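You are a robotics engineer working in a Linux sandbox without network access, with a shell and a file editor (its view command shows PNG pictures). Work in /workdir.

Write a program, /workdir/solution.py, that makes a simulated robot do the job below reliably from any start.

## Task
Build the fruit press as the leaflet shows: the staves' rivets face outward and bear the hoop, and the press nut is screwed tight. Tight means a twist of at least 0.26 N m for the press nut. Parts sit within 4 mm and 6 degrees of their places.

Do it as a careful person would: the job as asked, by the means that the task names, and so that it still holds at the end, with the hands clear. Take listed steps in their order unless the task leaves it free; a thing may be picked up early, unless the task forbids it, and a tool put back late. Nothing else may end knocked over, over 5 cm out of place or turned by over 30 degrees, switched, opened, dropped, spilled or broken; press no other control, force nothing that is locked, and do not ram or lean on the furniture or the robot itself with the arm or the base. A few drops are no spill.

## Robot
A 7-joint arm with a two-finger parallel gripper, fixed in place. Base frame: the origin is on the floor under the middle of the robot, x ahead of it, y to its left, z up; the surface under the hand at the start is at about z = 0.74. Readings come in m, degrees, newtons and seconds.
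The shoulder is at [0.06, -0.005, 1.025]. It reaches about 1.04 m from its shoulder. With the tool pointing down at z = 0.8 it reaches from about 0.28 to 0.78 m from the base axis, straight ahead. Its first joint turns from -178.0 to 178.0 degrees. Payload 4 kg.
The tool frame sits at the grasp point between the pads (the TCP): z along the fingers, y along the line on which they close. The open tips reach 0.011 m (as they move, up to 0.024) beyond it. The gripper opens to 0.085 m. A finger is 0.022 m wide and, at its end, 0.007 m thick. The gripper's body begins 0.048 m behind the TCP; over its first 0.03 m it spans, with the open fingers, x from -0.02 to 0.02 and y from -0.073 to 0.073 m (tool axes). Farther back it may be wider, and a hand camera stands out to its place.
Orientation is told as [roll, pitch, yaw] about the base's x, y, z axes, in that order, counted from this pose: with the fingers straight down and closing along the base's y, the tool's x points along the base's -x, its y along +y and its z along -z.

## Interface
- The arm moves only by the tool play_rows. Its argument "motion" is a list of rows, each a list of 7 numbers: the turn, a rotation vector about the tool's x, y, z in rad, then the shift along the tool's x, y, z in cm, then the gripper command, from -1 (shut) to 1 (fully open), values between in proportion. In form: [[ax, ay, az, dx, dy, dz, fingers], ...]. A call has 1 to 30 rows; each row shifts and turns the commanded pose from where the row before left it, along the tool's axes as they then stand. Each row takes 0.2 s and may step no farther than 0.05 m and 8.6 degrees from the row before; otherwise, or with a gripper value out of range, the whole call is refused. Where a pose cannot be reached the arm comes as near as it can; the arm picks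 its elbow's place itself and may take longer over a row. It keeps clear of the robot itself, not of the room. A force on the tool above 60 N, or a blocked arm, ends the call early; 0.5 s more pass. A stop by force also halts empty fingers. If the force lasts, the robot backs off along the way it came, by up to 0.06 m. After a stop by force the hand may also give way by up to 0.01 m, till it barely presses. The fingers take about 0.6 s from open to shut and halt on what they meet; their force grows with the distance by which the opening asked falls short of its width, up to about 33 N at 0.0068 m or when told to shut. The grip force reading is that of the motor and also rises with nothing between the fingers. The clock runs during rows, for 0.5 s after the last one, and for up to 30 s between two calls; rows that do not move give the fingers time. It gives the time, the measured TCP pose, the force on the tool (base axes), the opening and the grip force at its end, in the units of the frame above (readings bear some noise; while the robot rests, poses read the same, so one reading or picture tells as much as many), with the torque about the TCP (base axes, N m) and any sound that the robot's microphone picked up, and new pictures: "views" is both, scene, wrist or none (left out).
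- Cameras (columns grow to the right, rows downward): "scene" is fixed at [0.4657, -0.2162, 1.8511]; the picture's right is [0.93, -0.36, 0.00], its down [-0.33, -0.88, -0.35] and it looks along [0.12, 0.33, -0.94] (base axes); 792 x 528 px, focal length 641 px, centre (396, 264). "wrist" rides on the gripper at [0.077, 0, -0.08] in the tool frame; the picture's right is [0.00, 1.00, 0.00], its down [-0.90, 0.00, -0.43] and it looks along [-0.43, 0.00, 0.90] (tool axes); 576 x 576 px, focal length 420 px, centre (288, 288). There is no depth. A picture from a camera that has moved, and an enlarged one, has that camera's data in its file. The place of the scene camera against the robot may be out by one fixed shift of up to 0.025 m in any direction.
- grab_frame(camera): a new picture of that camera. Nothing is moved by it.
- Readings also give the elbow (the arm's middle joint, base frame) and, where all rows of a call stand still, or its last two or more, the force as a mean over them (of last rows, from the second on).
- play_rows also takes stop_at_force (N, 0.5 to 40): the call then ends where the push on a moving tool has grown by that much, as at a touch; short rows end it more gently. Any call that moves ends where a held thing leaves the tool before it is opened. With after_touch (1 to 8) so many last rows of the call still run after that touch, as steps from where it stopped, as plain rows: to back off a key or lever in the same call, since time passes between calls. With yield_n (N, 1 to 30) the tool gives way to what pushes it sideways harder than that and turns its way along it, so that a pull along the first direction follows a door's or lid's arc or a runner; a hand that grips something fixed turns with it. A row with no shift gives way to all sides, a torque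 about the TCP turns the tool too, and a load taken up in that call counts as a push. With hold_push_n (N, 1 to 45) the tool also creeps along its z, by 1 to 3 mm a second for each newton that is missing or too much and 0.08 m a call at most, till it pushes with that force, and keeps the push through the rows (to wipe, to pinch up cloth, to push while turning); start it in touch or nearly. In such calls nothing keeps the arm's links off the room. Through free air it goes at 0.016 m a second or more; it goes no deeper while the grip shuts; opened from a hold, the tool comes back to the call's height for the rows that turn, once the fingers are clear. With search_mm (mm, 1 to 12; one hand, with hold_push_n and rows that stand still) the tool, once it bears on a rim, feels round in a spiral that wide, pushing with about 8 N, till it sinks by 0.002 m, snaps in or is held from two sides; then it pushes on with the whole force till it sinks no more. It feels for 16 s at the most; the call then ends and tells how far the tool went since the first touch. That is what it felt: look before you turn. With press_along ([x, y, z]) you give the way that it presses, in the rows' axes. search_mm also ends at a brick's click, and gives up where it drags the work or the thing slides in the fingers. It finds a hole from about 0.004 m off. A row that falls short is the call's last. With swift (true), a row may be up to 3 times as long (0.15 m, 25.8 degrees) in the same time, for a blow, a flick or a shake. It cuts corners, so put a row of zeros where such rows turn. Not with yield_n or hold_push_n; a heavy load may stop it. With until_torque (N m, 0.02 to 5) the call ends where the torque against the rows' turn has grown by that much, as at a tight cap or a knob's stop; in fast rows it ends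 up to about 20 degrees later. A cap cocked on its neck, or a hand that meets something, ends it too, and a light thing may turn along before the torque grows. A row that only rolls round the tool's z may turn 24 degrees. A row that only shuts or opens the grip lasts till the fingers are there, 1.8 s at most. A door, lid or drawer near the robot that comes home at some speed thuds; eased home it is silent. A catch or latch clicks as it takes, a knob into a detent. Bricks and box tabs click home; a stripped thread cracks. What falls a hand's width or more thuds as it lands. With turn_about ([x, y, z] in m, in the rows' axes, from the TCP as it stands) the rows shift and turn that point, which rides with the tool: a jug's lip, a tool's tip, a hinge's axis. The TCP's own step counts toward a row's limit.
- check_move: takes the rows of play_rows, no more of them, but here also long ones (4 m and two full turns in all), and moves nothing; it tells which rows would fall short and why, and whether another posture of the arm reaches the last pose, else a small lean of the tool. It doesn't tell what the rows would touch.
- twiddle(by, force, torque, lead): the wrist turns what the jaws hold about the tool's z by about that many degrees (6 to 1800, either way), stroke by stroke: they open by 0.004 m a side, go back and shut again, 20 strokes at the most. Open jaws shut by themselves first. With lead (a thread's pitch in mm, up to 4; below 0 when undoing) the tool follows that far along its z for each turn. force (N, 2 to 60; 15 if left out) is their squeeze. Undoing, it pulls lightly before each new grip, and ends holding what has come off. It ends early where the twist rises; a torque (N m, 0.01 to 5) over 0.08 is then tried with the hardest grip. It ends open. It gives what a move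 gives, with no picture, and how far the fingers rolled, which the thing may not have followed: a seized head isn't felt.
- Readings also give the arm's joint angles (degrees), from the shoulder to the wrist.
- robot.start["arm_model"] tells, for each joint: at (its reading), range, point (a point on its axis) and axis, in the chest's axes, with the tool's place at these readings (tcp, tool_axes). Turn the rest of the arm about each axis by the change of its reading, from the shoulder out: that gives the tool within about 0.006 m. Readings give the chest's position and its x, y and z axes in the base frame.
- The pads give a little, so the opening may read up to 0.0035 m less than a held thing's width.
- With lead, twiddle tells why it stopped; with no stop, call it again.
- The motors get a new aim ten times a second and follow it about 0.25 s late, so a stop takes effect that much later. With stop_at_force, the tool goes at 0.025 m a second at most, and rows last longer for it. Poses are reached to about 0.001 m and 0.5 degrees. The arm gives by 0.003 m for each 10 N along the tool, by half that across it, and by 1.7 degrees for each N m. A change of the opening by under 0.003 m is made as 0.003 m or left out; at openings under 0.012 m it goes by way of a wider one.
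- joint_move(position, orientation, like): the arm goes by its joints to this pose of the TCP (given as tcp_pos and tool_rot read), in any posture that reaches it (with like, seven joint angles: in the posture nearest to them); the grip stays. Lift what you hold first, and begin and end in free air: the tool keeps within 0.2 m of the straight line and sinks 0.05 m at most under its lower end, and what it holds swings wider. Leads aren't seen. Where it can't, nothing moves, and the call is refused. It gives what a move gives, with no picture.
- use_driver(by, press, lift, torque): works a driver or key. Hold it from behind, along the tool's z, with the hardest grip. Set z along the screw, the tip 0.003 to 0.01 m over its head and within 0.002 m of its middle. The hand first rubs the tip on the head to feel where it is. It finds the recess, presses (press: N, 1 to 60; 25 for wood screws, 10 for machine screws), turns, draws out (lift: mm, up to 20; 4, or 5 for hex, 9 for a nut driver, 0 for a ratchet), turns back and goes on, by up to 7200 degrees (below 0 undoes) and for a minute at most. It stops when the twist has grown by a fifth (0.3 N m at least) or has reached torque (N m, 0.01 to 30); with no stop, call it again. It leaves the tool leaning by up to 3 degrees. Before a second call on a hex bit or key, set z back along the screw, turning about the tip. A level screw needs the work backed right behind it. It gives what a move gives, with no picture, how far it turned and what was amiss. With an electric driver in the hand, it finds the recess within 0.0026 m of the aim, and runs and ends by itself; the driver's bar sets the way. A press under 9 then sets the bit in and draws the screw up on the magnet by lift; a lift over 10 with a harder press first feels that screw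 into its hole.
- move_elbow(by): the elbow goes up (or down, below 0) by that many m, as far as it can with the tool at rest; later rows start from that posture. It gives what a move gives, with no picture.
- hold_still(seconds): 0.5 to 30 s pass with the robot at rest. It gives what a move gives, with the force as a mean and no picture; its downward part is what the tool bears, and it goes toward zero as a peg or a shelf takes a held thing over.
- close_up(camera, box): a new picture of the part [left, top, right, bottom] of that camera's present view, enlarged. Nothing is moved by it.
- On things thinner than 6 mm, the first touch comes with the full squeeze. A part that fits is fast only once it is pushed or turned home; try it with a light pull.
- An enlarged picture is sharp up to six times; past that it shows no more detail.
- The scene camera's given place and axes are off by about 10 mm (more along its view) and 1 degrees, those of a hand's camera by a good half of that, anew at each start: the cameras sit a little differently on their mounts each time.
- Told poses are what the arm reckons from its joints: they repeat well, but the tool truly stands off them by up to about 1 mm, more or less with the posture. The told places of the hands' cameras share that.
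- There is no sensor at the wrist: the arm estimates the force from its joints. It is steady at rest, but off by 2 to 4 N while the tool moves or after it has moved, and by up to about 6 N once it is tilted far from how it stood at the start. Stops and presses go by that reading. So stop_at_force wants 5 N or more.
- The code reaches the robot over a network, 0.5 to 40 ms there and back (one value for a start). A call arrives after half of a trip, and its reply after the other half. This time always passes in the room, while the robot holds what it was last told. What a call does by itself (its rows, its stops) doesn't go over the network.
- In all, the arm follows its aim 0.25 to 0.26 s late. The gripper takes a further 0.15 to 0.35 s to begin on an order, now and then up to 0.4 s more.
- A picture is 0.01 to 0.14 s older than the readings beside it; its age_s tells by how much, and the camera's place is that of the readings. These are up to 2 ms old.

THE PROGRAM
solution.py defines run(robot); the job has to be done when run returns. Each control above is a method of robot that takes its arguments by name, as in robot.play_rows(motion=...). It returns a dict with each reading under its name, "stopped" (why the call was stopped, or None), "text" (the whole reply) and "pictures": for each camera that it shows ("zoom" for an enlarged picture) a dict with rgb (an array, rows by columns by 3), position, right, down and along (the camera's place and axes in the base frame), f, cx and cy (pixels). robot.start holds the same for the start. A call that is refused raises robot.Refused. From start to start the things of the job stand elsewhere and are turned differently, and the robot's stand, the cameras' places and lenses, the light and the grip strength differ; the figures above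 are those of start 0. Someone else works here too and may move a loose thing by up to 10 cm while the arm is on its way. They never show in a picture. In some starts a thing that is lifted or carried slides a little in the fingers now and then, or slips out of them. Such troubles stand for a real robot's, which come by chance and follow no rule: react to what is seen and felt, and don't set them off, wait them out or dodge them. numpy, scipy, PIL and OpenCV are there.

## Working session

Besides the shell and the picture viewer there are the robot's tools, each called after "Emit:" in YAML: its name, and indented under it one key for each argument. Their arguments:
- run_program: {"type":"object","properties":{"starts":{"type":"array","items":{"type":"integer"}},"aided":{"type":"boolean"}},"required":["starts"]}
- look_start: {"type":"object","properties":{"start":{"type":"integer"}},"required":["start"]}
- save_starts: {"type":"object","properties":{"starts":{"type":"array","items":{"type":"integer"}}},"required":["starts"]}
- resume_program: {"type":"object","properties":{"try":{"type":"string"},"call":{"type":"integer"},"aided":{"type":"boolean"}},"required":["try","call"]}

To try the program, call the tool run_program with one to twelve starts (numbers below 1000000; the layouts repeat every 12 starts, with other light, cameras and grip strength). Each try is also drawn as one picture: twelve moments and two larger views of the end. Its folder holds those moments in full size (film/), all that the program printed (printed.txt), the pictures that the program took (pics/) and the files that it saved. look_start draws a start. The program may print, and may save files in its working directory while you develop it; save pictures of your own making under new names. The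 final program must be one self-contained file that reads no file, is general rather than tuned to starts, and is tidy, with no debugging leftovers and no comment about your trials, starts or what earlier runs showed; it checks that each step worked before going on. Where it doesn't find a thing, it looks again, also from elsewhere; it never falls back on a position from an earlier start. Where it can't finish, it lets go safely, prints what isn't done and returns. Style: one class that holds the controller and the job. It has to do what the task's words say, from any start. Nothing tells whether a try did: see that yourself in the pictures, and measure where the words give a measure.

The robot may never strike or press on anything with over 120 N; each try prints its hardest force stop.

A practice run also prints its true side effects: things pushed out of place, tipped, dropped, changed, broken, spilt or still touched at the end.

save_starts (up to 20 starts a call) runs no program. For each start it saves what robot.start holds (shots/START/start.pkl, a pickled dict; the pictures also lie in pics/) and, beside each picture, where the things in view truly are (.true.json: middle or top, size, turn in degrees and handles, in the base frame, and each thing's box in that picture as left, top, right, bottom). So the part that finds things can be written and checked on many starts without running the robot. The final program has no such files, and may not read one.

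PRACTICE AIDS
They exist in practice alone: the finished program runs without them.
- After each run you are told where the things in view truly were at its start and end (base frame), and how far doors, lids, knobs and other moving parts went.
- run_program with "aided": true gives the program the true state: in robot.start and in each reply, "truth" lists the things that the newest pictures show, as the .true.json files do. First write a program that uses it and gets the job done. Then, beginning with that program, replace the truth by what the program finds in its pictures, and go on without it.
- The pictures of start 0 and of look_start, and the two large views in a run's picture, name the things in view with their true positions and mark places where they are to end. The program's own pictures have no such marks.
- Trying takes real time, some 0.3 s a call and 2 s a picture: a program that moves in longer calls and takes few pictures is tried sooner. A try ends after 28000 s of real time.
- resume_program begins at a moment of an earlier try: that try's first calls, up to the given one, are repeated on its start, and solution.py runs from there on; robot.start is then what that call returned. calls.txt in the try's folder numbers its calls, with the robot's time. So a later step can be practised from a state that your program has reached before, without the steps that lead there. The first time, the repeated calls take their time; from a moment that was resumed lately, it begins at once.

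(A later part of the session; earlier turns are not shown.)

```bash
cd /workdir && cat src/50_class*
```

```text
class PressBuilder:
    """Drives the arm and builds the fruit press."""

    def __init__(self, robot):
        self.robot = robot
        self.arm = arm_of(robot.start)
        self.reading = robot.start
        self.aim = self.tool
        self.fingers = 1.0
        picture = robot.start['pictures']['wrist']
        self.told_axes = self.tool[:3, :3].T @ camera_pose(picture)[:3, :3]
        self.mount = inv(self.tool) @ camera_pose(picture)
        self.press = None
        self.surroundings = shape()
        self.parts = []
        self.held = None
        self.missing = []
        self.mishaps = []
        self.fresh_looks = 6
        self.located = self.reviewed = self.tight = False
        self.views = []
        self.grey = 0.0
        self.settled = True
        self.lens = {'f': picture['f'], 'centre': np.array([picture['cx'], picture['cy']]),
                     'size': np.array(picture['rgb'].shape[1::-1])}

    # ------------------------------------------------------------ moving

    @property
    def tool(self):
        return tool_pose(self.reading)

    def play(self, poses, free=True, **options):
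        """Runs through the poses; returns whether all were played. In free air the aim is trimmed to the readings."""
        for i in range(0, len(poses), 30):
            batch = poses[i:i + 30]
            self.reading = self.robot.play_rows(motion=rows_for(self.aim, batch, self.fingers), **options)
            self.settled = False
            distance, angle = apart(batch[-1], self.tool)
            if self.reading['stopped'] or distance > 0.015 or angle > rad(3):
                self.aim = self.tool
                return False
            self.aim = batch[-1]
        if free:
            self.aim = nudged(self.aim, 0.25 * twist_between(self.aim, self.tool))
        return True

    def glide(self, T):
        """A straight move through free air."""
        return self.play(between(self.aim, T, 0.03))

    def settle(self):
        if not self.settled:
            self.reading, self.settled = self.robot.hold_still(seconds=0.5), True

    def inch(self, T, step, force=None):
        """A straight move that makes up for how far the arm stands off its aim; returns whether it went all the way."""
        poses = between(self.aim, nudged(T, twist_between(self.tool, self.aim)), step)
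        return self.play(poses, free=False, **({'stop_at_force': force} if force else {}))

    def set_opening(self, opening):
        self.fingers = float(np.clip(2 * opening / FULL_OPENING - 1, -1, 1))

    def grip(self, opening):
        self.set_opening(opening)
        self.play([self.aim], free=False)

    def world(self, but=()):
        """Everything that stands still, as one shape."""
        return join(placed(PRESS, self.press), self.surroundings, shapes_of(without(self.parts, [self.held, *but])))

    def load(self):
        """The solids that move with the tool."""
        hand = join(hand_at(self.reading['width']), hand_at((self.fingers + 1) / 2 * FULL_OPENING))
        if self.held:
            return join(hand, placed(only(SHAPES[self.held.kind], 'boxes', 'drums'), self.held.in_hand))
        return hand

    def joints(self, T):
        """The joint angles of the arm's simple model at a pose near the present one."""
        now = rad(self.reading['joint angles'])
        options = postures(self.arm, T, rad(steps(90, 3)))
        if options is None:
            return now
        options = np.r_[options, options * (1, 1, 1, 1, 1, -1, 1) + np.pi * np.array([0, 0, 0, 0, 1, 0, 1])]
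        options += np.round((now - options) / (2 * np.pi)) * 2 * np.pi
        return options[np.argmin(np.linalg.norm(options - now, axis=1))]

    def route(self, start, goal, solids, cloud):
        """Poses along a clear path between two postures, raised at the shoulder as far as needed; or None."""
        first, last = forward(self.arm, start)[0], forward(self.arm, goal)[0]
        ends = [(T, clearance(solids, T, cloud, self.press)) for T in (first, last)]
        for rise, ramp in ((0, 0.3), (0.12, 0.3), (0.24, 0.25), (0.24, 0.08), (0.4, 0.25), (0.4, 0.08), (0.6, 0.12)):
            def at(s):
                along = np.clip((s - 0.6 * (0.3 - ramp)) / (1 - 1.2 * (0.3 - ramp)), 0, 1)
                lift = rise * np.sin(np.pi / 2 * min(1, s / 0.3, (1 - s) / 0.3))
                return forward(self.arm, start + (goal - start) * along - lift * np.eye(7)[1])[0]

            poses, s, gap = [first], 0.0, ends[0][1]
            while s < 1 and len(poses) < 200:
                step = min(1 - s, 0.25)
                while True:
                    T = at(s + step)
                    excess = stride(poses[-1], T, np.clip(gap, 0.012, 0.045))
                    if excess <= 1:
                        break
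                    step *= 0.93 / excess
                s, gap = s + step, clearance(solids, T, cloud, self.press)
                poses.append(T)
                if gap < min([0.028] + [g - 0.002 + 0.15 * apart(T, end)[0] for end, g in ends]):
                    break
            else:
                if s >= 1:
                    return poses[1:]
        return None

    def escapes(self, T, solids, cloud):
        """Short straight ways from a pose into open space, each as a list of poses, the handiest first."""
        here, gap = posture(self.arm, T, LEAST_SPARE)[0], clearance(solids, T, cloud, self.press)
        ways = [(max(0.028 - gap, 0), [T])]
        for move in (0.035 * Z, -0.04 * T[:3, 2], 0.07 * Z, -0.08 * T[:3, 2], 0.12 * Z):
            poses = between(T, shift(*move) @ T, 0.018)
            gaps, there = [clearance(solids, P, cloud, self.press) for P in poses], posture(self.arm, poses[-1])[0]
            handy = there is not None and (here is None or effort(here, there) < 1.2)
            if handy and min(gaps) > min(gap - 3 * MM, 0.012):
                ways.append((max(0.028 - gaps[-1], 0) + 0.05 * np.linalg.norm(move), [T] + poses))
        return [poses for _, poses in sorted(ways, key=lambda way: way[0])]

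    def path(self, T):
        """Poses along a clear path from the present aim to T."""
        solids, cloud = self.load(), self.world().cloud
        ways = list(itertools.product(*[enumerate(self.escapes(end, solids, cloud)) for end in (self.aim, T)]))
        for (_, out), (_, back) in sorted(ways, key=lambda pair: pair[0][0] + pair[1][0])[:10]:
            poses = self.route(self.joints(out[-1]), posture(self.arm, back[-1], LEAST_SPARE)[0], solids, cloud)
            if poses:
                return out[1:] + between(out[-1], poses[0], 0.048, rad(8.5)) + poses[1:] + back[-2::-1]
        raise RuntimeError('there is no clear path')

    def sidestep(self):
        """Goes a little way toward the open space over the press, and so away from the robot's body, if it can."""
        way = unit(self.press[:3, 3] + 0.3 * Z - self.aim[:3, 3])
        poses, solids, cloud = between(self.aim, shift(*0.1 * way) @ self.aim, 0.02), self.load(), self.world().cloud
        self.play(list(itertools.takewhile(lambda T: self.reachable(T, solids, cloud, 0.02), poses)))

    def travel(self, T):
        """Goes to a pose by a clear path."""
        if posture(self.arm, T, LEAST_SPARE)[0] is None:
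            raise RuntimeError('a pose is out of reach')
        for _ in range(3):
            if self.play(self.path(T)):
                return
            if self.held:
                self.check_grip()
            if self.reading['stopped']:
                raise RuntimeError('the arm was stopped: ' + str(self.reading['stopped']))
            self.sidestep()
        raise RuntimeError('the arm falls short of a pose')

    def reachable(self, T, solids, cloud, margin):
        in_reach = posture(self.arm, T, LEAST_SPARE)[0] is not None
        return in_reach and clearance(solids, T, cloud, self.press, margin + MM) >= margin

    # ------------------------------------------------------------ looking

    def snap(self, box=None):
        """A wrist picture, or an enlarged part of it."""
        self.settle()
        if box is None:
            picture = self.robot.grab_frame(camera='wrist')['pictures']['wrist']
        else:
            picture = self.robot.close_up(camera='wrist', box=box)['pictures']['zoom']
        tool = pose(self.reading['tcp_pos'], camera_pose(picture)[:3, :3] @ self.told_axes.T)
        view = make_view(picture, tool @ self.mount, placed(hand_in_view(self.reading['width']), tool), self.grey)
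        view.tool = tool
        return view

    def viewpoint(self, target, distance, azimuth, slant, roll):
        """The tool pose that shows the target, above the fingers in the picture, from this direction."""
        out = bearing(azimuth) * np.sin(slant) + Z * np.cos(slant)
        eye = frame(target + out * distance, -out, bearing(azimuth - np.pi / 2)) @ turn(Z, roll) @ turn(X, rad(-9))
        return eye @ inv(self.mount)

    def visit(self, poses):
        """Goes to each pose that can be reached, the nearest first, and yields there."""
        left = [(T, posture(self.arm, T, LEAST_SPARE)[0]) for T in poses]
        while left:
            now = rad(self.reading['joint angles'])
            T, _ = left.pop(int(np.argmin([effort(now, q) for _, q in left])))
            try:
                self.travel(T)
            except RuntimeError:
                continue
            yield T

    def pictures_from(self, poses):
        return [self.snap() for _ in self.visit(poses)]

    def choose_views(self, points, aims, distance, count, slants=(30,), blockers=None, known=(), faces=None):
        """Up to count viewpoints that, with the known views, show the points from as many sides as can be.

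        faces are the directions in which the points look, if they lie on flat faces."""
        sides = np.array([bearing(a) for a in np.arange(8) * np.pi / 4])

        def worth(eye):
            local = apply(inv(eye), points)
            u, v = (local[:, :2] / np.maximum(local[:, 2:], 1e-3) * self.lens['f'] / self.lens['centre']).T
            seen = (np.abs(u) < 0.92) & (v > -0.92) & ((v < 0.15) | ((v < 0.75) & (np.abs(u) < 0.35)))
            if blockers is not None:
                seen &= ~hidden(points, eye[:3, 3], blockers)
            out = eye[:3, 3] - points
            sharp = np.minimum(distance / np.linalg.norm(out, axis=1), 1) ** 2
            if faces is not None:
                sharp *= np.clip(dot(unit(out), faces) / 0.3, 0.05, 1)
            return (seen * sharp)[:, None] * np.clip(0.25 + unit(out) @ sides.T / 0.5, 0.1, 1)

        options, azimuths, rolls = [], np.arange(10) * np.pi / 5, np.arange(4) * np.pi / 2
        for aim, azimuth, slant, roll in itertools.product(aims, azimuths, slants, rolls):
            T = self.viewpoint(aim, distance, azimuth, rad(slant), roll)
            q, strain = posture(self.arm, T)
            if q is not None and strain < 1.2:
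                options.append((T, q, worth(T @ self.mount)))
        solids, cloud = self.load(), self.world().cloud
        have = sum((worth(view.eye) for view in known), np.zeros((len(points), 8)))
        chosen, postures_so_far = [], [rad(self.reading['joint angles'])]
        while options and len(chosen) < count:
            gains = [(np.exp(-have) * (1 - np.exp(-w))).sum() / (1 + 0.12 * min(effort(q, p) for p in postures_so_far))
                     for _, q, w in options]
            for i in np.argsort(gains)[::-1]:
                T, q, w = options[i]
                options[i] = None
                if clearance(solids, T, cloud, self.press) > 0.03:
                    chosen.append(T)
                    postures_so_far.append(q)
                    have = have + w
                    break
            options = [option for option in options if option is not None]
        return chosen

    def locate_press(self):
        """Finds the press and, from several views of it, the wrist camera's true place on the hand."""
        picture = self.robot.start['pictures']['scene']
        scene = make_view(picture, camera_pose(picture))
        for guess in red_places(scene, TABLE_GUESS + 0.05) + [0.6 * bearing(a) for a in rad([0, 30, -30, 60, -60])]:
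            self.press = shift(guess[0], guess[1], TABLE_GUESS - TABLE)
            self.surroundings = unexplored(self.press)
            for _ in self.visit(self.choose_views(self.press[None, :3, 3], [self.press[:3, 3]], 0.48, 1, (15, 25))):
                ring, found = find_ring(self.snap(), self.press, 0.14)
                if found > 0.6 and self.measure_press(ring):
                    return True
        return False

    def measure_press(self, ring):
        """Looks at the ring from all round, fits the press and the camera's mount, and returns whether they agree."""
        self.press = pose(ring[:3, 3]) @ turn(Z, heading(ring[:3, 0]))
        self.surroundings = unexplored(self.press)
        centre, solids, cloud = self.press[:3, 3], self.load(), self.world().cloud
        back, poses = heading(-centre), []
        for azimuth, slant, roll in ((0, 40, 180), (-70, 32, 180), (70, 32, 180), (100, 32, 0), (-100, 32, 0),
                                     (180, 18, 0), (30, 30, 0)):
            options = [self.viewpoint(centre, distance, back + rad(azimuth), rad(slant - less), rad(roll))
                       for distance in (0.36, 0.41) for less in (0, 12)]
            poses += [T for T in options if self.reachable(T, solids, cloud, 0.03)][:1]
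        views, rings, wide = [], [], []
        for _ in self.visit(poses):
            wide.append(self.snap())
            view = self.snap(zoom_box(wide[-1], centre, 0.115))
            ring, found = find_ring(view, self.press, 0.028)
            if found > 0.6:
                views.append(view)
                rings.append(ring)
        if len(views) < 4:
            return False
        T, mount = rough_mount(views, rings, self.mount)
        T, mount = calibrate(RING, T, views, mount, (3, 2.5, 2, 1.5, 1.2, 1, 0.8))
        for view in wide:
            view.eye = view.tool @ mount
        turns = [T @ turn(Z, k * np.pi / 5) for k in range(10)]
        T = max(turns, key=lambda T: rate(join(RACKS, BOARD_EDGE), T, wide, np.zeros((1, 6)), 1.5 * MM)[0])
        self.press, self.mount = calibrate(PRESS, T, views + wide, mount, (1.5, 1.2, 1, 0.8, 0.7))
        self.views = wide
        return all(fit(RING, self.press, [view], (0.8,), give=[1e-5] * 6)[1] > 0.7 for view in views)

    def survey(self):
        """Takes pictures of the board and the table round it from many sides, and finds in them what is missing."""
        points = apply(self.press, [(x, y, BOARD) for x in steps(0.55, 0.05) for y in steps(0.25, 0.05) + 0.04
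                                    if x < 0.05 or (y < 0.2 and round(x / 0.05) % 2)])
        aims = apply(self.press, [(x, y, BOARD) for x in steps(0.45, 0.15) for y in (-0.1, 0.04, 0.18)])
        views, self.views = self.views, []
        views += self.pictures_from(self.choose_views(points, aims, 0.40, 22 - len(views), known=views))
        self.grey = board_tint(views, self.press)
        for view in views:
            view.grey = self.grey
        picture = self.robot.grab_frame(camera='scene')['pictures']['scene']
        scene = make_view(picture, camera_pose(picture))
        scene.grey = board_tint([scene], self.press)
        self.surroundings = backdrop(views + [scene], self.press)
        self.take_stock(views, apply(self.press, (0, 0.06, 0)), (0.62, 0.28), 0.38)

    def look_round(self, centre, radius, count):
        """Takes pictures of a spot from several sides and brings what is known of the parts there up to date."""
        points = centre + radius * np.array([(x, y, 0) for x in steps(0.8, 0.4) for y in steps(0.8, 0.4)])
        poses = self.choose_views(points, [centre], 0.22 + radius, count, (20, 35, 50), self.world())
        self.take_stock(self.pictures_from(poses), centre, (radius + 0.03, radius + 0.03), 0.48)

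    def inspect(self, stave):
        """Looks at a stave's faces till it is sure where the rivet is."""
        stave.inspected, blockers = True, join(self.world([stave]), placed(SLAT, stave.T))
        open_ways = stave.signs > stave.signs[0] - 3
        heads, faces = rivet_places(stave.T)[open_ways], np.array([stave.T @ flip for flip in FLIPS])[open_ways, :3, 1]
        for _ in self.visit(self.choose_views(heads, [stave.T[:3, 3]], 0.25, 4, (15, 30, 50), blockers, faces=faces)):
            self.confirm(stave, self.snap())
            if stave.sure:
                return

    def fitted(self, *kinds):
        """The parts that are in their places; only those of some kinds, if any are given."""
        return [p for p in self.parts if p.fitted and (p.kind in kinds or not kinds)]

    def loose(self):
        return [p for p in self.parts if not p.fitted]

    def lacking(self):
        return {kind: count - sum(p.kind == kind for p in self.parts) for kind, count in COUNTS.items()}

    def lose(self, part):
        """Takes a part off the list of those whose places are known."""
        self.parts = without(self.parts, [part])
        self.missing.append(part)
        self.held = None if part is self.held else self.held

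    def take_stock(self, views, centre, reach, least_credit):
        """Checks the loose parts round the centre against new views, and looks in them for the lacking parts."""
        for part in list(self.parts):
            if not part.fitted and (np.abs(self.press[:3, :2].T @ (part.T[:3, 3] - centre)) < reach).all():
                seen = candidate(part.kind, part.T, views, self.world([part]))
                if seen.credit > 0.45 and len(seen.views) > 2:
                    part.T, part.views = seen.T, seen.views[:6]
                elif len(showing(views, part.T[:3, 3])) > 2:
                    self.lose(part)
        hints = self.missing + [Record(kind=p.kind, T=T) for p in self.missing if p.kind == self.due() != 'stave'
                                for T in self.seats(p.kind)]
        found = detect(views, self.press, self.world(), self.lacking(), centre, reach, hints, least_credit)
        for part in found:
            former = min([p for p in self.missing if p.kind == part.kind], key=lambda p: apart(p.T, part.T)[0],
                         default=None)
            if former:
                self.missing = without(self.missing, [former])
                part.moves, part.setbacks = former.moves, former.setbacks
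            part.fitted, part.views = self.in_place(part), part.views[:6]
        self.parts += found
        for view in views:
            view.maps.clear()
```

```bash
cd /workdir && cat src/55_plan*
```

```text
    # ------------------------------------------------------------ planning

    def headroom(self, kind, T, cloud):
        """How far a part has to rise from T to be well above what stands close by."""
        skin = apply(T, SHAPES[kind].cloud)
        near = cloud[np.abs(cloud[:, :2] - T[:2, 3]).max(1) < 0.15]
        close = np.isfinite(cKDTree(skin[::3, :2]).query(near[:, :2], distance_upper_bound=0.04)[0])
        return max(0.045, near[close, 2].max(initial=0) + 0.024 - skin[:, 2].min())

    def site(self, kind, T, cloud, name, cost=0.0, entry=0.0, drop=0.0, lifts=None):
        """A place where a part lies or may be put.

        entry is how far above T the part first meets what guides it, and drop how far below T it comes to rest."""
        far = np.linalg.norm(cloud[:, :2] - T[:2, 3], axis=1)
        cloud = cloud[far < np.interp(cloud[:, 2] - self.press[2, 3], (-0.03, 0.1), (0.2, 0.5))]
        lifts = lifts or [Z * self.headroom(kind, T, cloud)]
        return Record(kind=kind, T=T, name=name, cost=cost, entry=entry, drop=drop, lifts=lifts, cloud=cloud, known={})

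    def things_near(self, part, reach):
        near = [p for p in without(self.parts, [part]) if apart(p.T, part.T)[0] < reach]
        return [placed(PRESS, self.press)] + [shapes_of([p]) for p in near]

    def source(self, part, T):
        """The site from which a loose part is taken if it lies at T; None if it cannot be lifted there."""
        first = way_out(part.kind, T, self.things_near(part, 0.22 + apart(T, part.T)[0]))
        if first is None:
            return None
        cloud = self.world([part]).cloud
        rise = self.headroom(part.kind, shift(*first) @ T, cloud) - 0.012
        return self.site(part.kind, T, cloud, 'source', lifts=[first, first + rise * Z])

    def vacant(self, part, T, margin):
        """Whether the part could come down to T without touching a loose part."""
        solids = shapes_of(p for p in without(self.loose(), [part]) if apart(p.T, T)[0] < 0.3)
        return all(gap_between(part.kind, shift(z=z) @ T, solids) > margin for z in (0, 0.02, 0.04, 0.07, 0.1))

    def seats(self, kind):
        """The places of a kind of part in the press; those of the blocks follow the plate's pegs."""
        base = self.press
        for plate in self.fitted('plate') if kind == 'block' else []:
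            base = pose((*plate.T[:2, 3], self.press[2, 3])) @ turn(Z, heading(plate.T[:3, 0]))
        return seats_of(kind, base)

    def goal_sites(self, part):
        """The free places of a part in the press, in each way that it may be turned there."""
        kind, cloud, sites = part.kind, self.world([part]).cloud, []
        taken = [p.T[:3, 3] for p in without(self.fitted(kind), [part])]
        drop, lead = WASHER_DROP * (kind == 'washer'), PLATE_LEAD * (kind == 'plate')
        for T in self.seats(kind):
            others = np.linalg.norm(np.reshape(taken, (-1, 3)) - T[:3, 3], axis=1)
            if others.min(initial=1) > 0.015 and self.vacant(part, T, MM):
                entry = (SEATS[kind][1] - SEATS[kind][0]) * MM + underside(kind, T) - drop
                site = self.site(kind, shift(z=drop) @ T @ turn(Z, lead), cloud, 'press', entry=entry, drop=drop)
                sites += [changed(site, T=site.T @ R, cost=0.3 * (R[2, 2] * part.T[2, 2] < -0.5))
                          for R in likenesses(kind)]
        return sites

    def rack_sites(self, part):
        """The free slots of the racks, for a stave with its rivet end up; toward the robot if it could not be seen."""
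        cloud, sites = self.world([part]).cloud, []
        for x, y in RACK_SLOTS:
            T = self.press @ shift(x * MM, y * MM, BOARD + 55 * MM)
            elsewhere = part is self.held or part.T[2, 2] < 0.9 or apart(part.T, T)[0] > 0.015
            if elsewhere and self.vacant(part, T, 6 * MM):
                site = self.site('stave', T, cloud, 'rack', 1.5 * (part.inspected and not part.sure), RACK_TOP - BOARD)
                sites += [site, changed(site, T=T @ turn(Z, np.pi), cost=0.0)]
        return sites

    def flat_sites(self, part, attitudes, margin=0.008):
        """Roomy spots in easy reach on the bare board or table, for a part in each attitude and turned all round."""
        kind, cloud, sites = part.kind, self.world([part]).cloud, []
        spots = apply(self.press, [(x, y, 0) for x in steps(0.52, 0.02) for y in steps(0.2, 0.02) + 0.06])
        spots[:, 2] = ground(self.press, spots)
        obstacles = cKDTree(cloud[:, :2])
        for R, k in itertools.product(attitudes, range(12)):
            R = turn(Z, k * np.pi / 6) @ R
            outline_points = apply(R, SHAPES[kind].cloud)[::len(SHAPES[kind].cloud) // 30, :2]
            room = obstacles.query(spots[:, None, :2] + outline_points, distance_upper_bound=0.1)[0].min(1)
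            awkward = np.abs(np.linalg.norm(spots[:, :2], axis=1) - 0.56) / 0.2 + 3 * np.exp(-room / 0.025)
            awkward += (spots[:, 2] < self.press[2, 3] + BOARD) * 0.3
            for i in peaks(spots, (room > margin) / (1 + awkward), 0.12, 3):
                T = pose(spots[i] + Z * (underside(kind, R) + 3 * MM)) @ R
                sites.append(self.site(kind, T, cloud, 'flat', 0.5 * awkward[i], drop=3 * MM))
        return sites

    def rough_costs(self, site, poses):
        """For many grasps at once, a lower bound of what it costs to use them at a site."""
        tools = site.T @ poses
        leans = np.arccos(np.clip(-tools[:, 2, 2], -1, 1))
        reach = np.linalg.norm(tools[:, :3, 3] - self.arm.lengths[2] * tools[:, :3, 2] - self.arm.shoulder, axis=1)
        possible = (leans < STEEPEST) & (reach < 0.985 * sum(self.arm.lengths[:2]))
        return np.where(possible, site.cost + (leans / rad(65)) ** 2, np.inf)

    def access(self, site, grasp, width):
        """How deep a grasp may go at a site with a wide and with a narrow gap, and what reaching there costs."""
        T = site.T @ grasp
        key = (np.rint(T * 2000).astype(int).tobytes(), width)
        if key not in site.known:
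            site.known[key] = self.try_access(site, T, width) or (-1, -1, np.inf)
        return site.known[key]

    def try_access(self, site, T, width, gap=NARROW_GAP):
        """The same for a pose of the tool; None if the hand or the arm has no room there."""
        span = apply(T, hand_corners(width))
        margin = 0.3 * MM if site.kind == 'washer' else 1.5 * MM
        depth = ((span[:, 2] - ground(self.press, span) - margin) / -T[2, 2]).min()
        local = apply(inv(T), site.cloud)
        heights, local = site.cloud[local[:, 2] > -0.3, 2], local[local[:, 2] > -0.3]
        narrow = min(depth, free_depth(local, width, gap))
        if narrow < DEPTHS[0]:
            return None
        there = T @ shift(z=min(narrow, 0.015))
        reached = [posture(self.arm, P) for P in (there, there @ shift(z=-STANDOFF), shift(*site.lifts[-1]) @ there)]
        if any(q is None or effort(q, reached[0][0]) > 1.2 for q, _ in reached):
            return None
        _, elbow, wrist = forward(self.arm, reached[0][0])
        forearm = shape(drums=np.r_[(elbow + wrist) / 2, unit(elbow - wrist), self.arm.lengths[1] / 2 + 0.04, 0.06])
        if distances(site.cloud[site.cloud[:, 2] > wrist[2] - 0.08], forearm).min(initial=1) < 0.01:
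            return None
        above = local[heights > span[:, 2].min() - 0.03]
        for a, b in zip([np.zeros(3)] + site.lifts, site.lifts):
            for share in spread(0, 1, 0.009 / np.linalg.norm(b - a))[1:]:
                narrow = min(narrow, free_depth(above - (a + share * (b - a)) @ T[:3, :3], width, gap))
        cost = 0.5 * max(strain for _, strain in reached)
        cost += 1.5 * sum(apart(T, P)[1] < rad(12) and (np.abs(apply(inv(T), P[:3, 3])) < (0.01, 0.01, 0.04)).all()
                          for P in self.mishaps)
        if site.entry:
            cost += min(self.blindness(site, T @ shift(z=min(narrow, 0.008)), width) / (0.5 * MM), 6)
        return min(narrow, free_depth(local, width, WIDE_GAP)), narrow, cost

    def blindness(self, site, tool, width):
        """How far out the wrist camera may be about where the held part's foot is, just before it enters its guide."""
        raised = shift(z=site.entry + 7 * MM)
        tool, T = raised @ tool, raised @ site.T
        view = Record(eye=tool @ self.mount, **self.lens, hand=placed(hand_in_view(width), tool))
        blockers = join(placed(only(RING, 'drums'), self.press),
                        *[placed(only(SHAPES[p.kind], 'boxes'), p.T) for p in self.fitted()])
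        t = trace(placed(only(body_of(site.kind), 'wire', 'rods', 'balls', 'boxes', 'drums'), T), view, blockers)

        def slides(points):
            swing = np.cross(tool[:3, 1], points - tool[:3, 3])
            return np.stack(np.broadcast_arrays(swing, tool[:3, 0], tool[:3, 2]), -2)

        J = dot(slides(t.points), ways_across(view, t)[:, None])
        foot = slides(T[:3, 3] - Z * underside(site.kind, T))[:, :2]
        certainty = J.T @ J / (0.5 * MM) ** 2 + np.diag(np.array([0.1, 0.005, 0.005]) ** -2)
        return np.sqrt(np.trace(foot.T @ np.linalg.inv(certainty) @ foot))

    def transfer(self, source, targets, ceiling, onward=None, grasps=None):
        """The cheapest way, below the ceiling, to take a part from its source to one of the targets with one grasp.

        onward(target) is the cost of going on from there."""
        grasps, later = grasps or grasps_of(source.kind), {}
        least = grasps.costs.min(1)
        taking = least + self.rough_costs(source, grasps.poses)
        bounds = np.array([taking + self.rough_costs(t, grasps.poses) for t in targets]).reshape(-1, len(least))
        queue = [(bounds[t, g], 0, t, g) for t, g in zip(*np.nonzero(bounds < ceiling))]
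        heapq.heapify(queue)
        while queue:
            cost, stage, t, g = heapq.heappop(queue)
            if cost > ceiling:
                break
            wide, narrow, extra = self.access(source, grasps.poses[g], grasps.widths[g])
            limit = 1.0
            if stage:
                _, limit, more = self.access(targets[t], grasps.poses[g], grasps.widths[g])
                extra += more
            holds = np.where(DEPTHS <= min(narrow, limit), grasps.costs[g] + 0.6 * (DEPTHS > wide), np.inf)
            depth = DEPTHS[np.argmin(holds)]
            if stage == 3 or (stage == 2 and onward is None):
                return Record(source=source, target=targets[t], grasp=grasps.poses[g] @ shift(z=depth),
                              width=grasps.widths[g], gap=WIDE_GAP if depth <= wide else NARROW_GAP, cost=cost)
            if stage == 2:
                later[t] = later[t] if t in later else onward(targets[t])
                extra += later[t]
            cost = bounds[t, g] - least[g] + holds.min() + extra
            if cost < ceiling:
                heapq.heappush(queue, (cost, stage + 1, t, g))
        return None

    def upright_sites(self, part):
        """Places where a part can wait, the right way up, for a better grasp."""
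        if part.kind == 'stave':
            return self.rack_sites(part)
        return self.flat_sites(part, [UPSIDE_DOWN if part.T[2, 2] < 0 and part.kind not in ONE_WAY_UP else np.eye(4)])

    def lying_sites(self, part):
        return self.flat_sites(part, LYING.get(part.kind, []))

    def onward(self, targets, ceiling, otherwise=np.inf):
        """A function that tells what it costs to go on from a site to the best of the targets."""
        def cost(site):
            move = self.transfer(changed(site, T=shift(z=-site.drop) @ site.T, cost=0.0), targets, ceiling)
            return 0.25 * move.cost if move else otherwise
        return cost

    def at_rest(self, part, T, things):
        """The pose in which a part that has slid to T comes to lie."""
        if part.kind != 'stave':
            return T
        R = LYING['stave'][int(T[2, 1] < 0)]
        height = ground(self.press, T[:3, 3]) + underside('stave', R)
        flat = shift(*T[:2, 3], height) @ turn(Z, heading(T[:3, 2]) - heading(R[:3, 2])) @ R
        return flat if min(gap_between('stave', flat, s) for s in things) > -MM else T

    def crowding(self, part, cloud):
        """A function that tells how hemmed in, or how far off, the part would be at a pose."""
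        heights = cloud[:, 2] - self.press[2, 3]
        trees = {level: [cKDTree(cloud[heights > level + above, :2]) for above in (3 * MM, 25 * MM)]
                 for level in (TABLE, BOARD)}

        def cost(T):
            points = apply(T, SHAPES[part.kind].cloud[::7])[:, :2]
            low, tall = trees[BOARD if ground(self.press, T[:3, 3]) > self.press[2, 3] + TABLE + MM else TABLE]
            near = np.exp(-low.query(points)[0] / 0.012) + np.exp(-tall.query(points)[0] / 0.03)
            crosswise = abs(np.cross(T[:3, 2], unit(T[:3, 3] * (1, 1, 0)))[2])
            return near.mean() + max(np.hypot(*T[:2, 3]) - 0.68, 0) / 0.2 * (0.6 + crosswise)
        return cost

    def pushes(self, part):
        """The pushes that the hand has room for, with how much freer each leaves the part, the best first."""
        things, cloud, options = self.things_near(part, 0.35), self.world([part]).cloud, []
        crowding, chance = self.crowding(part, cloud), np.random.default_rng(part.moves)
        back = inv(self.press)
        brink = min(TABLE_FRONT + 0.04, apply(back, part.T[:3, 3])[1] - 3 * MM)
        for spot, inward, way in push_lines(part.kind, part.T):
            poses = list(itertools.islice(sliding(part.kind, part.T, spot, inward, way, things), 24))
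            for count in (n for n in (2, 3, 5, 8, 12, 17, 24) if n <= len(poses)):
                after = self.at_rest(part, poses[count - 1], things)
                if apply(back, after[:3, 3])[1] > brink:
                    top = min(spot[2], apply(after @ inv(part.T), spot)[2])
                    options.append(Record(gain=crowding(part.T) - crowding(after) - 0.7 * count * PUSH_STEP,
                                          line=(*spot[:2], round(top, 3), *way),
                                          slide=way * (count * PUSH_STEP + RUN_UP), after=after))

        @functools.cache
        def tools(line):
            way = np.array(line[3:])
            return [(tool, free_slide(tool, way, cloud)) for tool in pushing_poses(part.kind, part.T, line[:3], way)]

        for push in sorted(options, key=lambda push: chance.uniform(0, 0.03 * part.moves) - push.gain):
            site = self.site(part.kind, part.T, cloud, 'push', lifts=[push.slide])
            for tool in (tool for tool, room in tools(push.line) if room >= np.linalg.norm(push.slide)):
                _, depth, cost = self.try_access(site, tool, 0.0, 0.0) or (-1, -1, np.inf)
                if depth >= 0 and cost < 1.5:
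                    yield changed(push, part=part, grasp=inv(part.T) @ tool, way='push')
                    break

    def freeing_push(self, part):
        """A push along the ground after which a part can be grasped."""
        spots = self.flat_sites(part, LYING['stave'] if part.kind == 'stave' else [pose(axes=part.T[:3, :3])])
        for push in itertools.islice(self.pushes(part), 10):
            site = push.gain > 0 and self.source(part, push.after)
            if site and (self.transfer(site, spots, 4.5)
                         or self.transfer(site, spots, 4.0, grasps=rough_grasps(part.kind, push.after, NARROW_GRASP))):
                return push
        return None

    def easing_push(self, part):
        """A push along the ground that leaves a part clearly freer, while that has not been tried too often."""
        push = next(self.pushes(part), None) if part.moves < 10 else None
        return push if push and push.gain > 0.05 else None

    def rough_move(self, part, widest):
        """A move that takes a part as it lies to a roomy spot."""
        source, spots = self.source(part, part.T), self.flat_sites(part, [pose(axes=part.T[:3, :3])], 0.02)
        onward = self.onward(self.upright_sites(part), 4.0, 1.5)
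        move = source and self.transfer(source, spots, 12.0, onward, rough_grasps(part.kind, part.T, widest))
        return move and changed(move, part=part, way='rough')

    def next_move(self, parts, their_turn=True):
        """The best move that brings one of the parts nearer to its place, or into it if it is their turn; or None.

        A part goes to its place, else to where it can wait upright, else to where it can lie, the easy ways first."""
        def rank(part):
            return part.setbacks // 2, not guided(part.kind, inv(self.press) @ part.T), -part.T[2, 3]

        options, finders = [], (self.goal_sites, self.upright_sites, self.lying_sites)
        for part in sorted(parts, key=rank):
            if source := self.source(part, part.T):
                options.append((part, source, [functools.cache(functools.partial(f, part)) for f in finders]))
        for ceilings, onward_ceiling in (({0: 4.0, 1: 4.5}, 4.0), ({2: 5.5}, 4.0), ({0: 8.0, 1: 8.0, 2: 9.0}, 8.0)):
            for (part, source, sites), (stage, ceiling) in itertools.product(options, ceilings.items()):
                onward = self.onward(sites[stage - 1](), onward_ceiling) if stage else None
                move = (stage or (part.sure and their_turn)) and self.transfer(source, sites[stage](), ceiling, onward)
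                if move:
                    return changed(move, part=part, way='firm')
        resorts = (lambda p: self.rough_move(p, NARROW_GRASP if p.kind == 'stave' else FULL_OPENING),
                   self.freeing_push, self.easing_push, lambda p: self.rough_move(p, FULL_OPENING))
        return next(filter(None, (resort(part) for resort in resorts for part in parts)), None)

    def refuges(self, part):
        """Lists of sites for the held part: in its usual attitudes, as it hangs now, and under an upright hand."""
        if part.firm:
            yield self.upright_sites(part) + self.lying_sites(part)
        for axes in (self.tool[:3, :3], DOWN):
            sites = self.flat_sites(part, [pose(axes=axes @ part.in_hand[:3, :3])], 0.02)
            for z in (0, 0.01, 0.025):
                yield [changed(site, T=shift(z=z) @ site.T, drop=site.drop + z) for site in sites]

    def refuge(self):
        """The best site at which the held part can be left with the grasp as it is, from a little height if need be."""
        for sites in self.refuges(self.held):
            costs = [self.grasp_cost(site, inv(self.held.in_hand), self.reading['width']) for site in sites]
            if min(costs, default=np.inf) < np.inf:
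                return sites[np.argmin(costs)]
        raise RuntimeError(f'there is nowhere to put the {self.held.kind} down')

    def grasp_cost(self, site, grasp, width):
        """What it costs to be at a site with a grasp that is no longer free to choose."""
        cost = self.rough_costs(site, grasp[None])[0]
        _, depth, more = self.access(site, grasp, width) if cost < np.inf else (-1, -1, 0)
        return cost + more if depth > -1.5 * MM else np.inf
```

```bash
cd /workdir && cat src/60_act* src/70_job*
```

```text
    # ------------------------------------------------------------ handling

    def in_place(self, part):
        """Whether a part sits in one of its places; till it is tight, the nut's place is anywhere on the thread."""
        if part.kind == 'press nut':
            local = inv(self.press) @ part.T
            highest = TIGHT_NUT if self.tight else SEATS[part.kind][0] * MM
            return guided(part.kind, local) and TIGHT_NUT - 4 * MM < local[2, 3] < highest + 4 * MM
        seats = self.seats(part.kind) + seats_of(part.kind, self.press)
        near = [T for T in seats if apart(part.T, T)[0] < 3.2 * MM]
        return part.sure and any(apart(part.T, T @ R)[1] < rad(5.3) for T in near for R in likenesses(part.kind, 120))

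    def strayings(self, part):
        """Poses that a part may have taken by itself: a stave leans in its slot, the nut slips round in the fingers."""
        if part.views or abs(part.T[2, 2]) < 0.98:
            return []
        if part.kind == 'stave':
            foot, most = shift(z=-0.047 * np.sign(part.T[2, 2])), 2.6 if self.in_press(part) else 8
            return [part.T @ foot @ turn(X, angle) @ inv(foot) for angle in rad(steps(most, 1.3))]
        return [part.T @ turn(Z, angle) for angle in rad(np.arange(0, 180, 4)) if part.kind == 'press nut']

    def in_press(self, part):
        return np.linalg.norm((part.T - self.press)[:2, 3]) < 0.07

    def confirm(self, part, view, least_credit=0.36):
        """Fits a part to a close view; raises if it is not where it was known to be."""
        blockers = self.world([part])
        if part.views:
            give = (0.05,) * 3 + (0.002,) * 3
        else:
            give = (0.006, 0.006, 0.02) + ((3e-4, 3e-4, 6e-4) if self.in_press(part) else (8e-4, 8e-4, 2e-4))

        def settled(start):
            T, _ = fit(body_of(part.kind), start, [view] + part.views, (2, 1.2, 0.8), blockers, give)
            return edge_credit(part.kind, T, [view], blockers), T

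        best = settled(part.T)
        if best[0] < 0.7:
            rivals = [(credit_there - 0.04, T) for credit_there, T in map(settled, self.strayings(part))]
            best = max([best] + rivals, key=lambda pair: pair[0])
        part.credit, T = best
        if part.credit < least_credit:
            self.lose(part)
            raise RuntimeError(f'the {part.kind} is not where it was')
        part.T = T
        if part.kind == 'stave':
            read_rivet(part, [view], blockers)

    def measure_hold(self, views):
        """Finds how the held part sits between the fingers, where it may have slid or turned.

        From view to view its edges stay where they are, while those behind it move."""
        part, pivot = self.held, shift(z=0.012)
        own = [changed(view, eye=self.mount, hand=placed(view.hand, inv(view.tool))) for view in views]
        blockers = placed(only(self.world(), 'boxes', 'drums'), inv(views[-1].tool))
        ends = [SLAT_END, placed(SLAT_END, UPSIDE_DOWN)] if part.kind == 'stave' else []
        s = placed(join(body_of(part.kind), *ends), inv(pivot) @ part.in_hand)
        give = (0.002, 0.012, 0.002, 0.0008, 0.0001, 0.0008)

        def settled(start, trust):
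            T = fit(s, start, own, (2, 1.2, 0.8, 0.6), blockers, give, 1e-6)[0] @ inv(pivot) @ part.in_hand
            core = apply(T, CORES[part.kind])[None]
            alike = likeness('wood', own, core, blockers, 1)[0] if part.kind == 'stave' else 1
            return edge_credit(part.kind, T, own, blockers, trust) * min(1, 0.3 + 0.8 * alike), T

        slides = twist_grid(ry=rad(steps(14, 2)), x=steps(0.015, 0.0015), z=steps(0.015, 0.0015))
        best = settled(pivot, 0.7)
        needed = best[0] + 0.06
        for start in [pivot @ turn(Y, angle) for angle in rad([0, -30, 30]) if needed < 0.82]:
            scores = rate(s, start, own, slides, 1.0 * MM, blockers)
            for i in peaks(slides * (0, 0.05, 0, 1, 0, 1), scores, 4 * MM, 6):
                credit_there, T = settled(nudged(start, slides[i]), 0.2)
                worth = credit_there - 5 * np.linalg.norm(slides[i, 3:])
                needed, best = (worth, (credit_there, T)) if worth > needed else (needed, best)
        part.credit, part.in_hand = best

    def measure_roll(self, view):
        """Finds how far an upright stave is turned about its length between the fingers."""
        blockers, give = only(self.world(), 'boxes', 'drums'), (0.002, 0.002, 0.04) + (0.3 * MM,) * 3
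        T, _ = fit(body_of('stave'), view.tool @ self.held.in_hand, [view], (1.2, 1, 0.8, 0.6), blockers, give, 1e-6)
        self.held.in_hand = inv(view.tool) @ T

    def check_grip(self):
        """Raises if the held part has left the fingers."""
        part = self.held
        part.T = self.tool @ part.in_hand
        if self.reading['width'] < max(part.width - 5 * MM, 0.4 * part.width):
            self.lose(part)
            raise RuntimeError(f'the {part.kind} has slipped out of the fingers')

    def check_hold(self):
        """Looks whether the held part still sits in a known way; if in doubt, also against another background."""
        here, views = self.aim, [self.snap()]
        self.measure_hold(views)
        if self.held.credit < 0.6:
            asides = [shift(z=0.02) @ here @ shift(y=y) for y in (0.02, -0.02, 0)]
            self.glide(next((T for T in asides if self.reachable(T, self.load(), self.world().cloud, 0.012)), here))
            self.measure_hold(views + [self.snap()])
            self.glide(here)
        self.held.firm = self.held.credit > 0.52

    def withdraw(self):
        """Draws the open hand back along its axis."""
        self.inch(self.tool @ shift(z=-0.02), 0.007)
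        self.glide(self.aim @ shift(z=0.02 - STANDOFF))

    def close_in(self, T):
        """Slides the open fingers gently up to a grasp; returns whether they got there."""
        self.inch(T @ shift(z=-0.03), 0.02)
        if self.inch(T @ shift(z=-0.008), 0.005, 8) or self.inch(T @ shift(z=-0.008), 0.002, 6):
            self.inch(T, 0.002, 6)
        return (inv(T) @ self.tool)[2, 3] > -3 * MM

    def take(self, move):
        """Closes the fingers on a part; returns False if a close look shows that the move has to be planned anew."""
        part, planned, sure = move.part, move.part.T @ move.grasp, move.part.sure
        self.set_opening(move.width + 2 * move.gap)
        self.travel(planned @ shift(z=-STANDOFF))
        self.confirm(part, self.snap())
        T = part.T @ move.grasp
        if apart(T, planned)[0] > 2.5 * MM or apart(T, planned)[1] > rad(10) or sure > part.sure:
            return False
        if not self.close_in(T):
            self.withdraw()
            self.lose(part)
            raise RuntimeError(f'the fingers met something on their way to the {part.kind}')
        off = twist_between(np.eye(4), inv(T) @ self.tool)
        self.grip(0)
        part.firm = move.way == 'firm'
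        if not max(1.5 * MM, part.firm * (move.width - 4.5 * MM)) < self.reading['width'] < move.width + 2.5 * MM:
            self.grip(move.width + 2 * move.gap)
            self.withdraw()
            self.lose(part)
            raise RuntimeError(f'the fingers did not close on the {part.kind} as they should')
        self.held, self.reviewed = part, self.reviewed and part.kind not in ('stave', 'press nut')
        part.views, part.fitted, part.width = [], False, move.width if part.firm else 8 * MM
        part.in_hand = inv(move.grasp @ nudged(np.eye(4), off * (0, 1, 0, 1, 0, 1)))
        return True

    def lift(self, source):
        """Raises the held part clear of the site that it was taken from."""
        start = self.tool
        for lift, step, force in zip(source.lifts, (0.004, 0.012), (20, None)):
            self.inch(shift(*lift) @ start, step, force)
            self.check_grip()

    def sight(self, site, view):
        """The site's pose as the view shows it, going by the socket, slot, pegs or spindle that is to take the part."""
        held, on_pegs = self.held, (self.held.kind, site.name) == ('block', 'press')
        guides = join(placed(PRESS, self.press), shapes_of(self.fitted()))
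        if on_pegs:
            guides.wire = shapes_of(self.fitted('plate', 'block')).wire
        mouth = site.T[:3, 3] + Z * (site.entry - underside(held.kind, site.T))
        guides.wire = guides.wire[np.linalg.norm(guides.wire[:, :3] - mouth, axis=1) < 0.11]
        blockers = join(placed(SHAPES[held.kind], view.tool @ held.in_hand), shapes_of(without(self.loose(), [held])))
        give = (1e-5, 1e-5, 0.01 if on_pegs else 1e-5, 0.0004, 0.0004, 0.0001)
        T, _ = fit(placed(guides, shift(*-mouth)), shift(*mouth), [view], (1.5, 1.0, 0.7), blockers, give, 1e-6)
        return T @ shift(*-mouth) @ site.T

    def bring(self, T, height, step, force=None):
        """Moves the held part to this height above the pose T; returns the height at which it then is."""
        self.inch(shift(z=height) @ T @ inv(self.held.in_hand), step, force)
        self.check_grip()
        return self.held.T[2, 3] - T[2, 3]

    def insert(self, site):
        """Lowers the held part into its socket or slot or onto its spindle or pegs; returns whether it went home."""
        toward = unit((self.tool @ self.mount)[:3, 2] * (1, 1, 0) + 1e-6 * X)
        for tries, (along, across) in enumerate(PROBES):
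            self.bring(site.T, site.entry + 0.022, 0.008 if tries else 0.015)
            from_higher = self.snap()
            self.bring(site.T, site.entry + 0.007, 0.005, 8)
            view, stubborn = self.snap(), tries > 0 and self.held.kind == 'stave'
            self.measure_hold([from_higher, view])
            if stubborn:
                self.measure_roll(view)
            T = shift(*(along * toward + across * np.cross(Z, toward)) * MM) @ self.sight(site, view)
            inside = max(site.entry - 0.009, 0.002)
            legs = ((site.entry + 0.0045, 0.002), (site.entry + 0.002, 0.002), (inside, 0.001))
            if all(self.bring(T, height, step, 10 if stubborn else 6) < height + 2.5 * MM for height, step in legs):
                break
        else:
            return False
        T = shift(*(self.held.T[:3, 3] - T[:3, 3]) * (0.5, 0.5, 0)) @ T
        for force in (10, 14, 18):
            if self.held.T[2, 3] - T[2, 3] > 0.007:
                self.bring(T, 0.004, 0.005, force)
        slack = np.clip(site.entry - 7 * MM, 3.5 * MM, 9 * MM)
        return -5.5 * MM < self.bring(T, -0.007 - site.drop, 0.001, 7) + site.drop < slack + site.drop

    def lay(self, site):
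        """Lowers the held part onto the bare board or table; returns whether it got there."""
        self.bring(site.T, 0.03, 0.012, None if self.held.firm else 8)
        self.bring(site.T, 0.006, 0.005, 8)
        return self.bring(site.T, -0.007, 0.0015, 5) < (0.01 if self.held.firm else 0.02)

    def release(self):
        self.held = None
        self.grip(self.reading['width'] + 2 * NARROW_GAP + 2 * MM)
        self.withdraw()

    def put(self, site):
        """Carries the held part to a site and leaves it there; raises, still holding it, if it does not go in."""
        part, hover = self.held, shift(*site.lifts[-1]) @ site.T
        self.mishaps.append(site.T @ inv(part.in_hand))
        self.travel(hover @ inv(part.in_hand))
        self.check_grip()
        if part.firm:
            self.check_hold()
        hand = join(hand_at(self.reading['width']), hand_at(self.reading['width'] + 2 * NARROW_GAP))
        way_down = [shift(z=z) @ site.T @ inv(part.in_hand) for z in spread(0, site.lifts[-1][2], 0.01)]
        if (site.entry and not part.firm) or not all(self.reachable(T, hand, site.cloud, 0) for T in way_down):
            raise RuntimeError(f'the {part.kind} has slid too far in the fingers')
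        if not (self.insert(site) if site.entry else self.lay(site)):
            self.bring(hover, 0, 0.008)
            raise RuntimeError(f'the {part.kind} does not go in')
        self.mishaps.pop()
        part.T = shift(z=-site.drop) @ site.T
        self.release()
        if part.firm:
            self.confirm(part, self.snap(), 0.36 if site.name == 'press' else 0.56)
            part.fitted = self.in_place(part)
        else:
            self.lose(part)

    def push(self, move):
        """Slides a part along the ground with the shut fingertips."""
        part, planned = move.part, move.part.T @ move.grasp
        self.set_opening(0)
        self.travel(planned @ shift(z=-STANDOFF))
        before = part.T
        self.confirm(part, self.snap())
        if apart(before, part.T)[0] > 2.5 * MM:
            return
        arrived = self.close_in(shift(*(part.T - before)[:3, 3]) @ planned)
        if arrived:
            self.inch(shift(*move.slide) @ self.tool, 0.003, 11)
            self.inch(shift(*-RUN_UP * unit(move.slide)) @ self.tool, 0.002)
            part.T = move.after
        self.withdraw()
        self.lose(part)
        if not arrived:
            raise RuntimeError(f'the fingers met something beside the {part.kind}')

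    def make(self, move):
        """Carries out a move; a grasp that leads to trouble, or round in circles, is noted to be shunned."""
        part = move.part
        tool, part.moves, part.inspected = part.T @ move.grasp, part.moves + 1, False
        self.mishaps.append(tool)
        try:
            if move.way == 'push':
                self.push(move)
            elif self.take(move):
                self.lift(move.source)
                self.put(move.target)
        except RuntimeError:
            part.setbacks += 1
            raise
        if part.moves < 6:
            self.mishaps.pop()

    def nut_grasp(self, nut):
        """The upright grasp across the nut's bar from which the wrist can turn clockwise the farthest."""
        grasps = [turn(Z, angle) @ pose(0.018 * Z, DOWN) for angle in (0, np.pi)]
        rolls = [-np.inf if q is None else q[6] for q, _ in (posture(self.arm, nut.T @ grasp) for grasp in grasps)]
        return Record(part=nut, grasp=grasps[np.argmax(rolls)], width=32 * MM, gap=WIDE_GAP, way='firm')

    def wrist_room(self):
        """How far the wrist can still turn clockwise."""
        return rad(self.reading['joint angles'][6] - 2) - self.arm.limits[6, 0]

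    def wind(self, angle, rows, **options):
        """Turns the held nut clockwise along its thread; returns whether it went all the way."""
        start, angles = self.tool, angle * np.arange(1, rows + 1) / rows
        self.play([self.aim @ turn(Z, a) @ shift(z=PITCH * a / (2 * np.pi)) for a in angles], free=False, **options)
        return apart(start @ turn(Z, angle), self.tool)[1] < rad(4) and self.wrist_room() > 0

    def on_thread(self, T):
        """The nearest pose that the nut can have on the spindle."""
        return pose((*self.press[:2, 3], max(T[2, 3], self.press[2, 3] + TIGHT_NUT))) @ turn(Z, heading(T[:3, 0]))

    def screw(self, nut):
        """Gives the nut up to half a turn, pressing it on at first, and notes when it has become tight."""
        nut.T = self.on_thread(nut.T)
        if not self.take(self.nut_grasp(nut)):
            return
        push = {'hold_push_n': 8} if nut.T[2, 3] - self.press[2, 3] > TIGHT_NUT + 3 * PITCH else {}
        if not self.wind(np.clip(self.wrist_room() - rad(8), 0.5, np.pi), 30, until_torque=0.55, **push):
            for _ in range(30):
                self.settle()
                self.tight = self.reading['moment'][2] > TIGHT_TWIST
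                if self.tight or not self.wind(rad(3), 2):
                    break
        self.check_grip()
        self.release()
        nut.T, nut.fitted = self.on_thread(nut.T), True

    # ------------------------------------------------------------ the job

    def unfinished(self):
        """The kinds of parts that are not all in their places, in the leaflet's order."""
        return [kind for kind, count in COUNTS.items() if len(self.fitted(kind)) < count]

    def due(self):
        """The kind of part whose turn it is; None once all are fitted."""
        return next(iter(self.unfinished()), None)

    def search(self, part):
        """Looks for a part round the place where it was last, ever farther out."""
        part.searches += 1
        if part.searches > 2:
            return self.survey()
        place = np.r_[part.T[:2, 3], min(part.T[2, 3], ground(self.press, part.T[:3, 3]) + 0.04)]
        self.look_round(place, 0.03 + 0.08 * part.searches, 3 + 3 * part.searches)

    def make_room(self, parts):
        """A move that takes another loose part out of the way of these, or of the press."""
        spots = np.array([p.T[:3, 3] for p in parts] + [self.press[:3, 3]])

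        def far(part):
            return np.linalg.norm(spots - part.T[:3, 3], axis=1).min()

        others = sorted((p for p in without(self.loose(), parts) if p.moves < 3 and far(p) < 0.16), key=far)
        return next(filter(None, (self.next_move([p], False) for p in others)), None)

    def refit(self, part, views):
        """Fits a part in the press afresh, from where it was left and from other poses that it may well have."""
        known, give, starts = self.world([part]), (0.02,) * 3 + (0.001,) * 3, [part.T]
        if part.kind == 'stave':
            starts.append(min(self.seats('stave'), key=lambda T: apart(part.T, T)[0]))
        if part.kind == 'block':
            starts += [self.press @ turn(Z, angle) @ inv(self.press) @ part.T for angle in rad([4, -4, -8, -12])]
        fits = [fit(body_of(part.kind), start, views, (2, 1.2, 0.8), known, give)[0] for start in starts]
        credits = [edge_credit(part.kind, T, views, known, 0.7) for T in fits]
        part.credit, part.T = max(credits), fits[np.argmax(credits)]
        if part.kind == 'stave':
            read_rivet(part, views, known)

    def review(self):
        """Looks at the press from all sides and checks afresh what can be seen of the parts in it."""
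        staves = np.array([p.T for p in self.fitted('stave')])
        heads = np.array([apply(T, RIVET + 4 * MM * Y) for T in staves])
        poses = self.choose_views(heads, [heads.mean(0)], 0.32, 5, (20, 35, 50), self.world(), faces=staves[:, :3, 1])
        views = self.pictures_from(poses)
        self.reviewed = True
        for part in self.fitted():
            self.refit(part, views)
        for part in self.fitted():
            part.fitted = self.in_place(part)
            if part.credit < 0.3:
                self.lose(part)

    def advance(self):
        """Does the next thing that brings the job on; returns False if it is done or nothing more can be done."""
        kind = self.due()
        loose = [p for p in self.loose() if p.kind == kind]
        sought = [p for p in self.missing if p.searches < (3 if loose or p.kind != kind else 5)]
        doubtful = [p for p in loose if not p.sure and not p.inspected and abs(p.T[2, 2]) > 0.98]
        if self.held:
            self.put(self.refuge())
        elif not self.reviewed and (kind == 'hoop' or self.tight):
            self.review()
        elif self.tight:
            return False
        elif kind is None:
            self.screw(self.fitted('press nut')[0])
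        elif sought:
            self.search(sought[0])
        elif doubtful:
            self.inspect(doubtful[0])
        elif loose and (move := self.next_move(loose) or self.make_room(loose) or next(self.pushes(loose[0]), None)):
            self.make(move)
        elif self.fresh_looks:
            self.fresh_looks -= 1
            self.located = self.located or self.locate_press()
            if self.located:
                self.survey()
        else:
            return False
        return True

    def let_go(self):
        """Lowers the held part till it rests on something, leaves it there, and draws the hand back."""
        self.inch(shift(z=-0.3) @ self.tool, 0.005, 8)
        self.held.T = self.tool @ self.held.in_hand
        self.lose(self.held)
        self.release()

    def get_clear(self, setbacks):
        """After several setbacks in a row, raises the hand a little, and at last gets rid of what it holds."""
        if self.held and setbacks > 7:
            self.let_go()
        elif setbacks % 4 == 3:
            self.inch(shift(z=0.04) @ self.tool, 0.005, 8)

    def build(self):
        """Fits the parts in the leaflet's order and tightens the nut, going on after whatever goes wrong."""
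        setbacks = 0
        for step in range(MOST_STEPS + 3):
            try:
                self.get_clear(setbacks)
                if (step >= MOST_STEPS and not self.held) or not self.advance():
                    break
                setbacks = 0
            except Exception as trouble:
                print('Setback:', trouble)
                setbacks += 1
        if self.held:
            self.let_go()
        undone = [f'{kind} not in place' for kind in self.unfinished()] + ['press nut not tight'] * (not self.tight)
        print('Not done: ' + ', '.join(undone) if undone else 'The press is built and its nut is tight.')


def run(robot):
    PressBuilder(robot).build()
```

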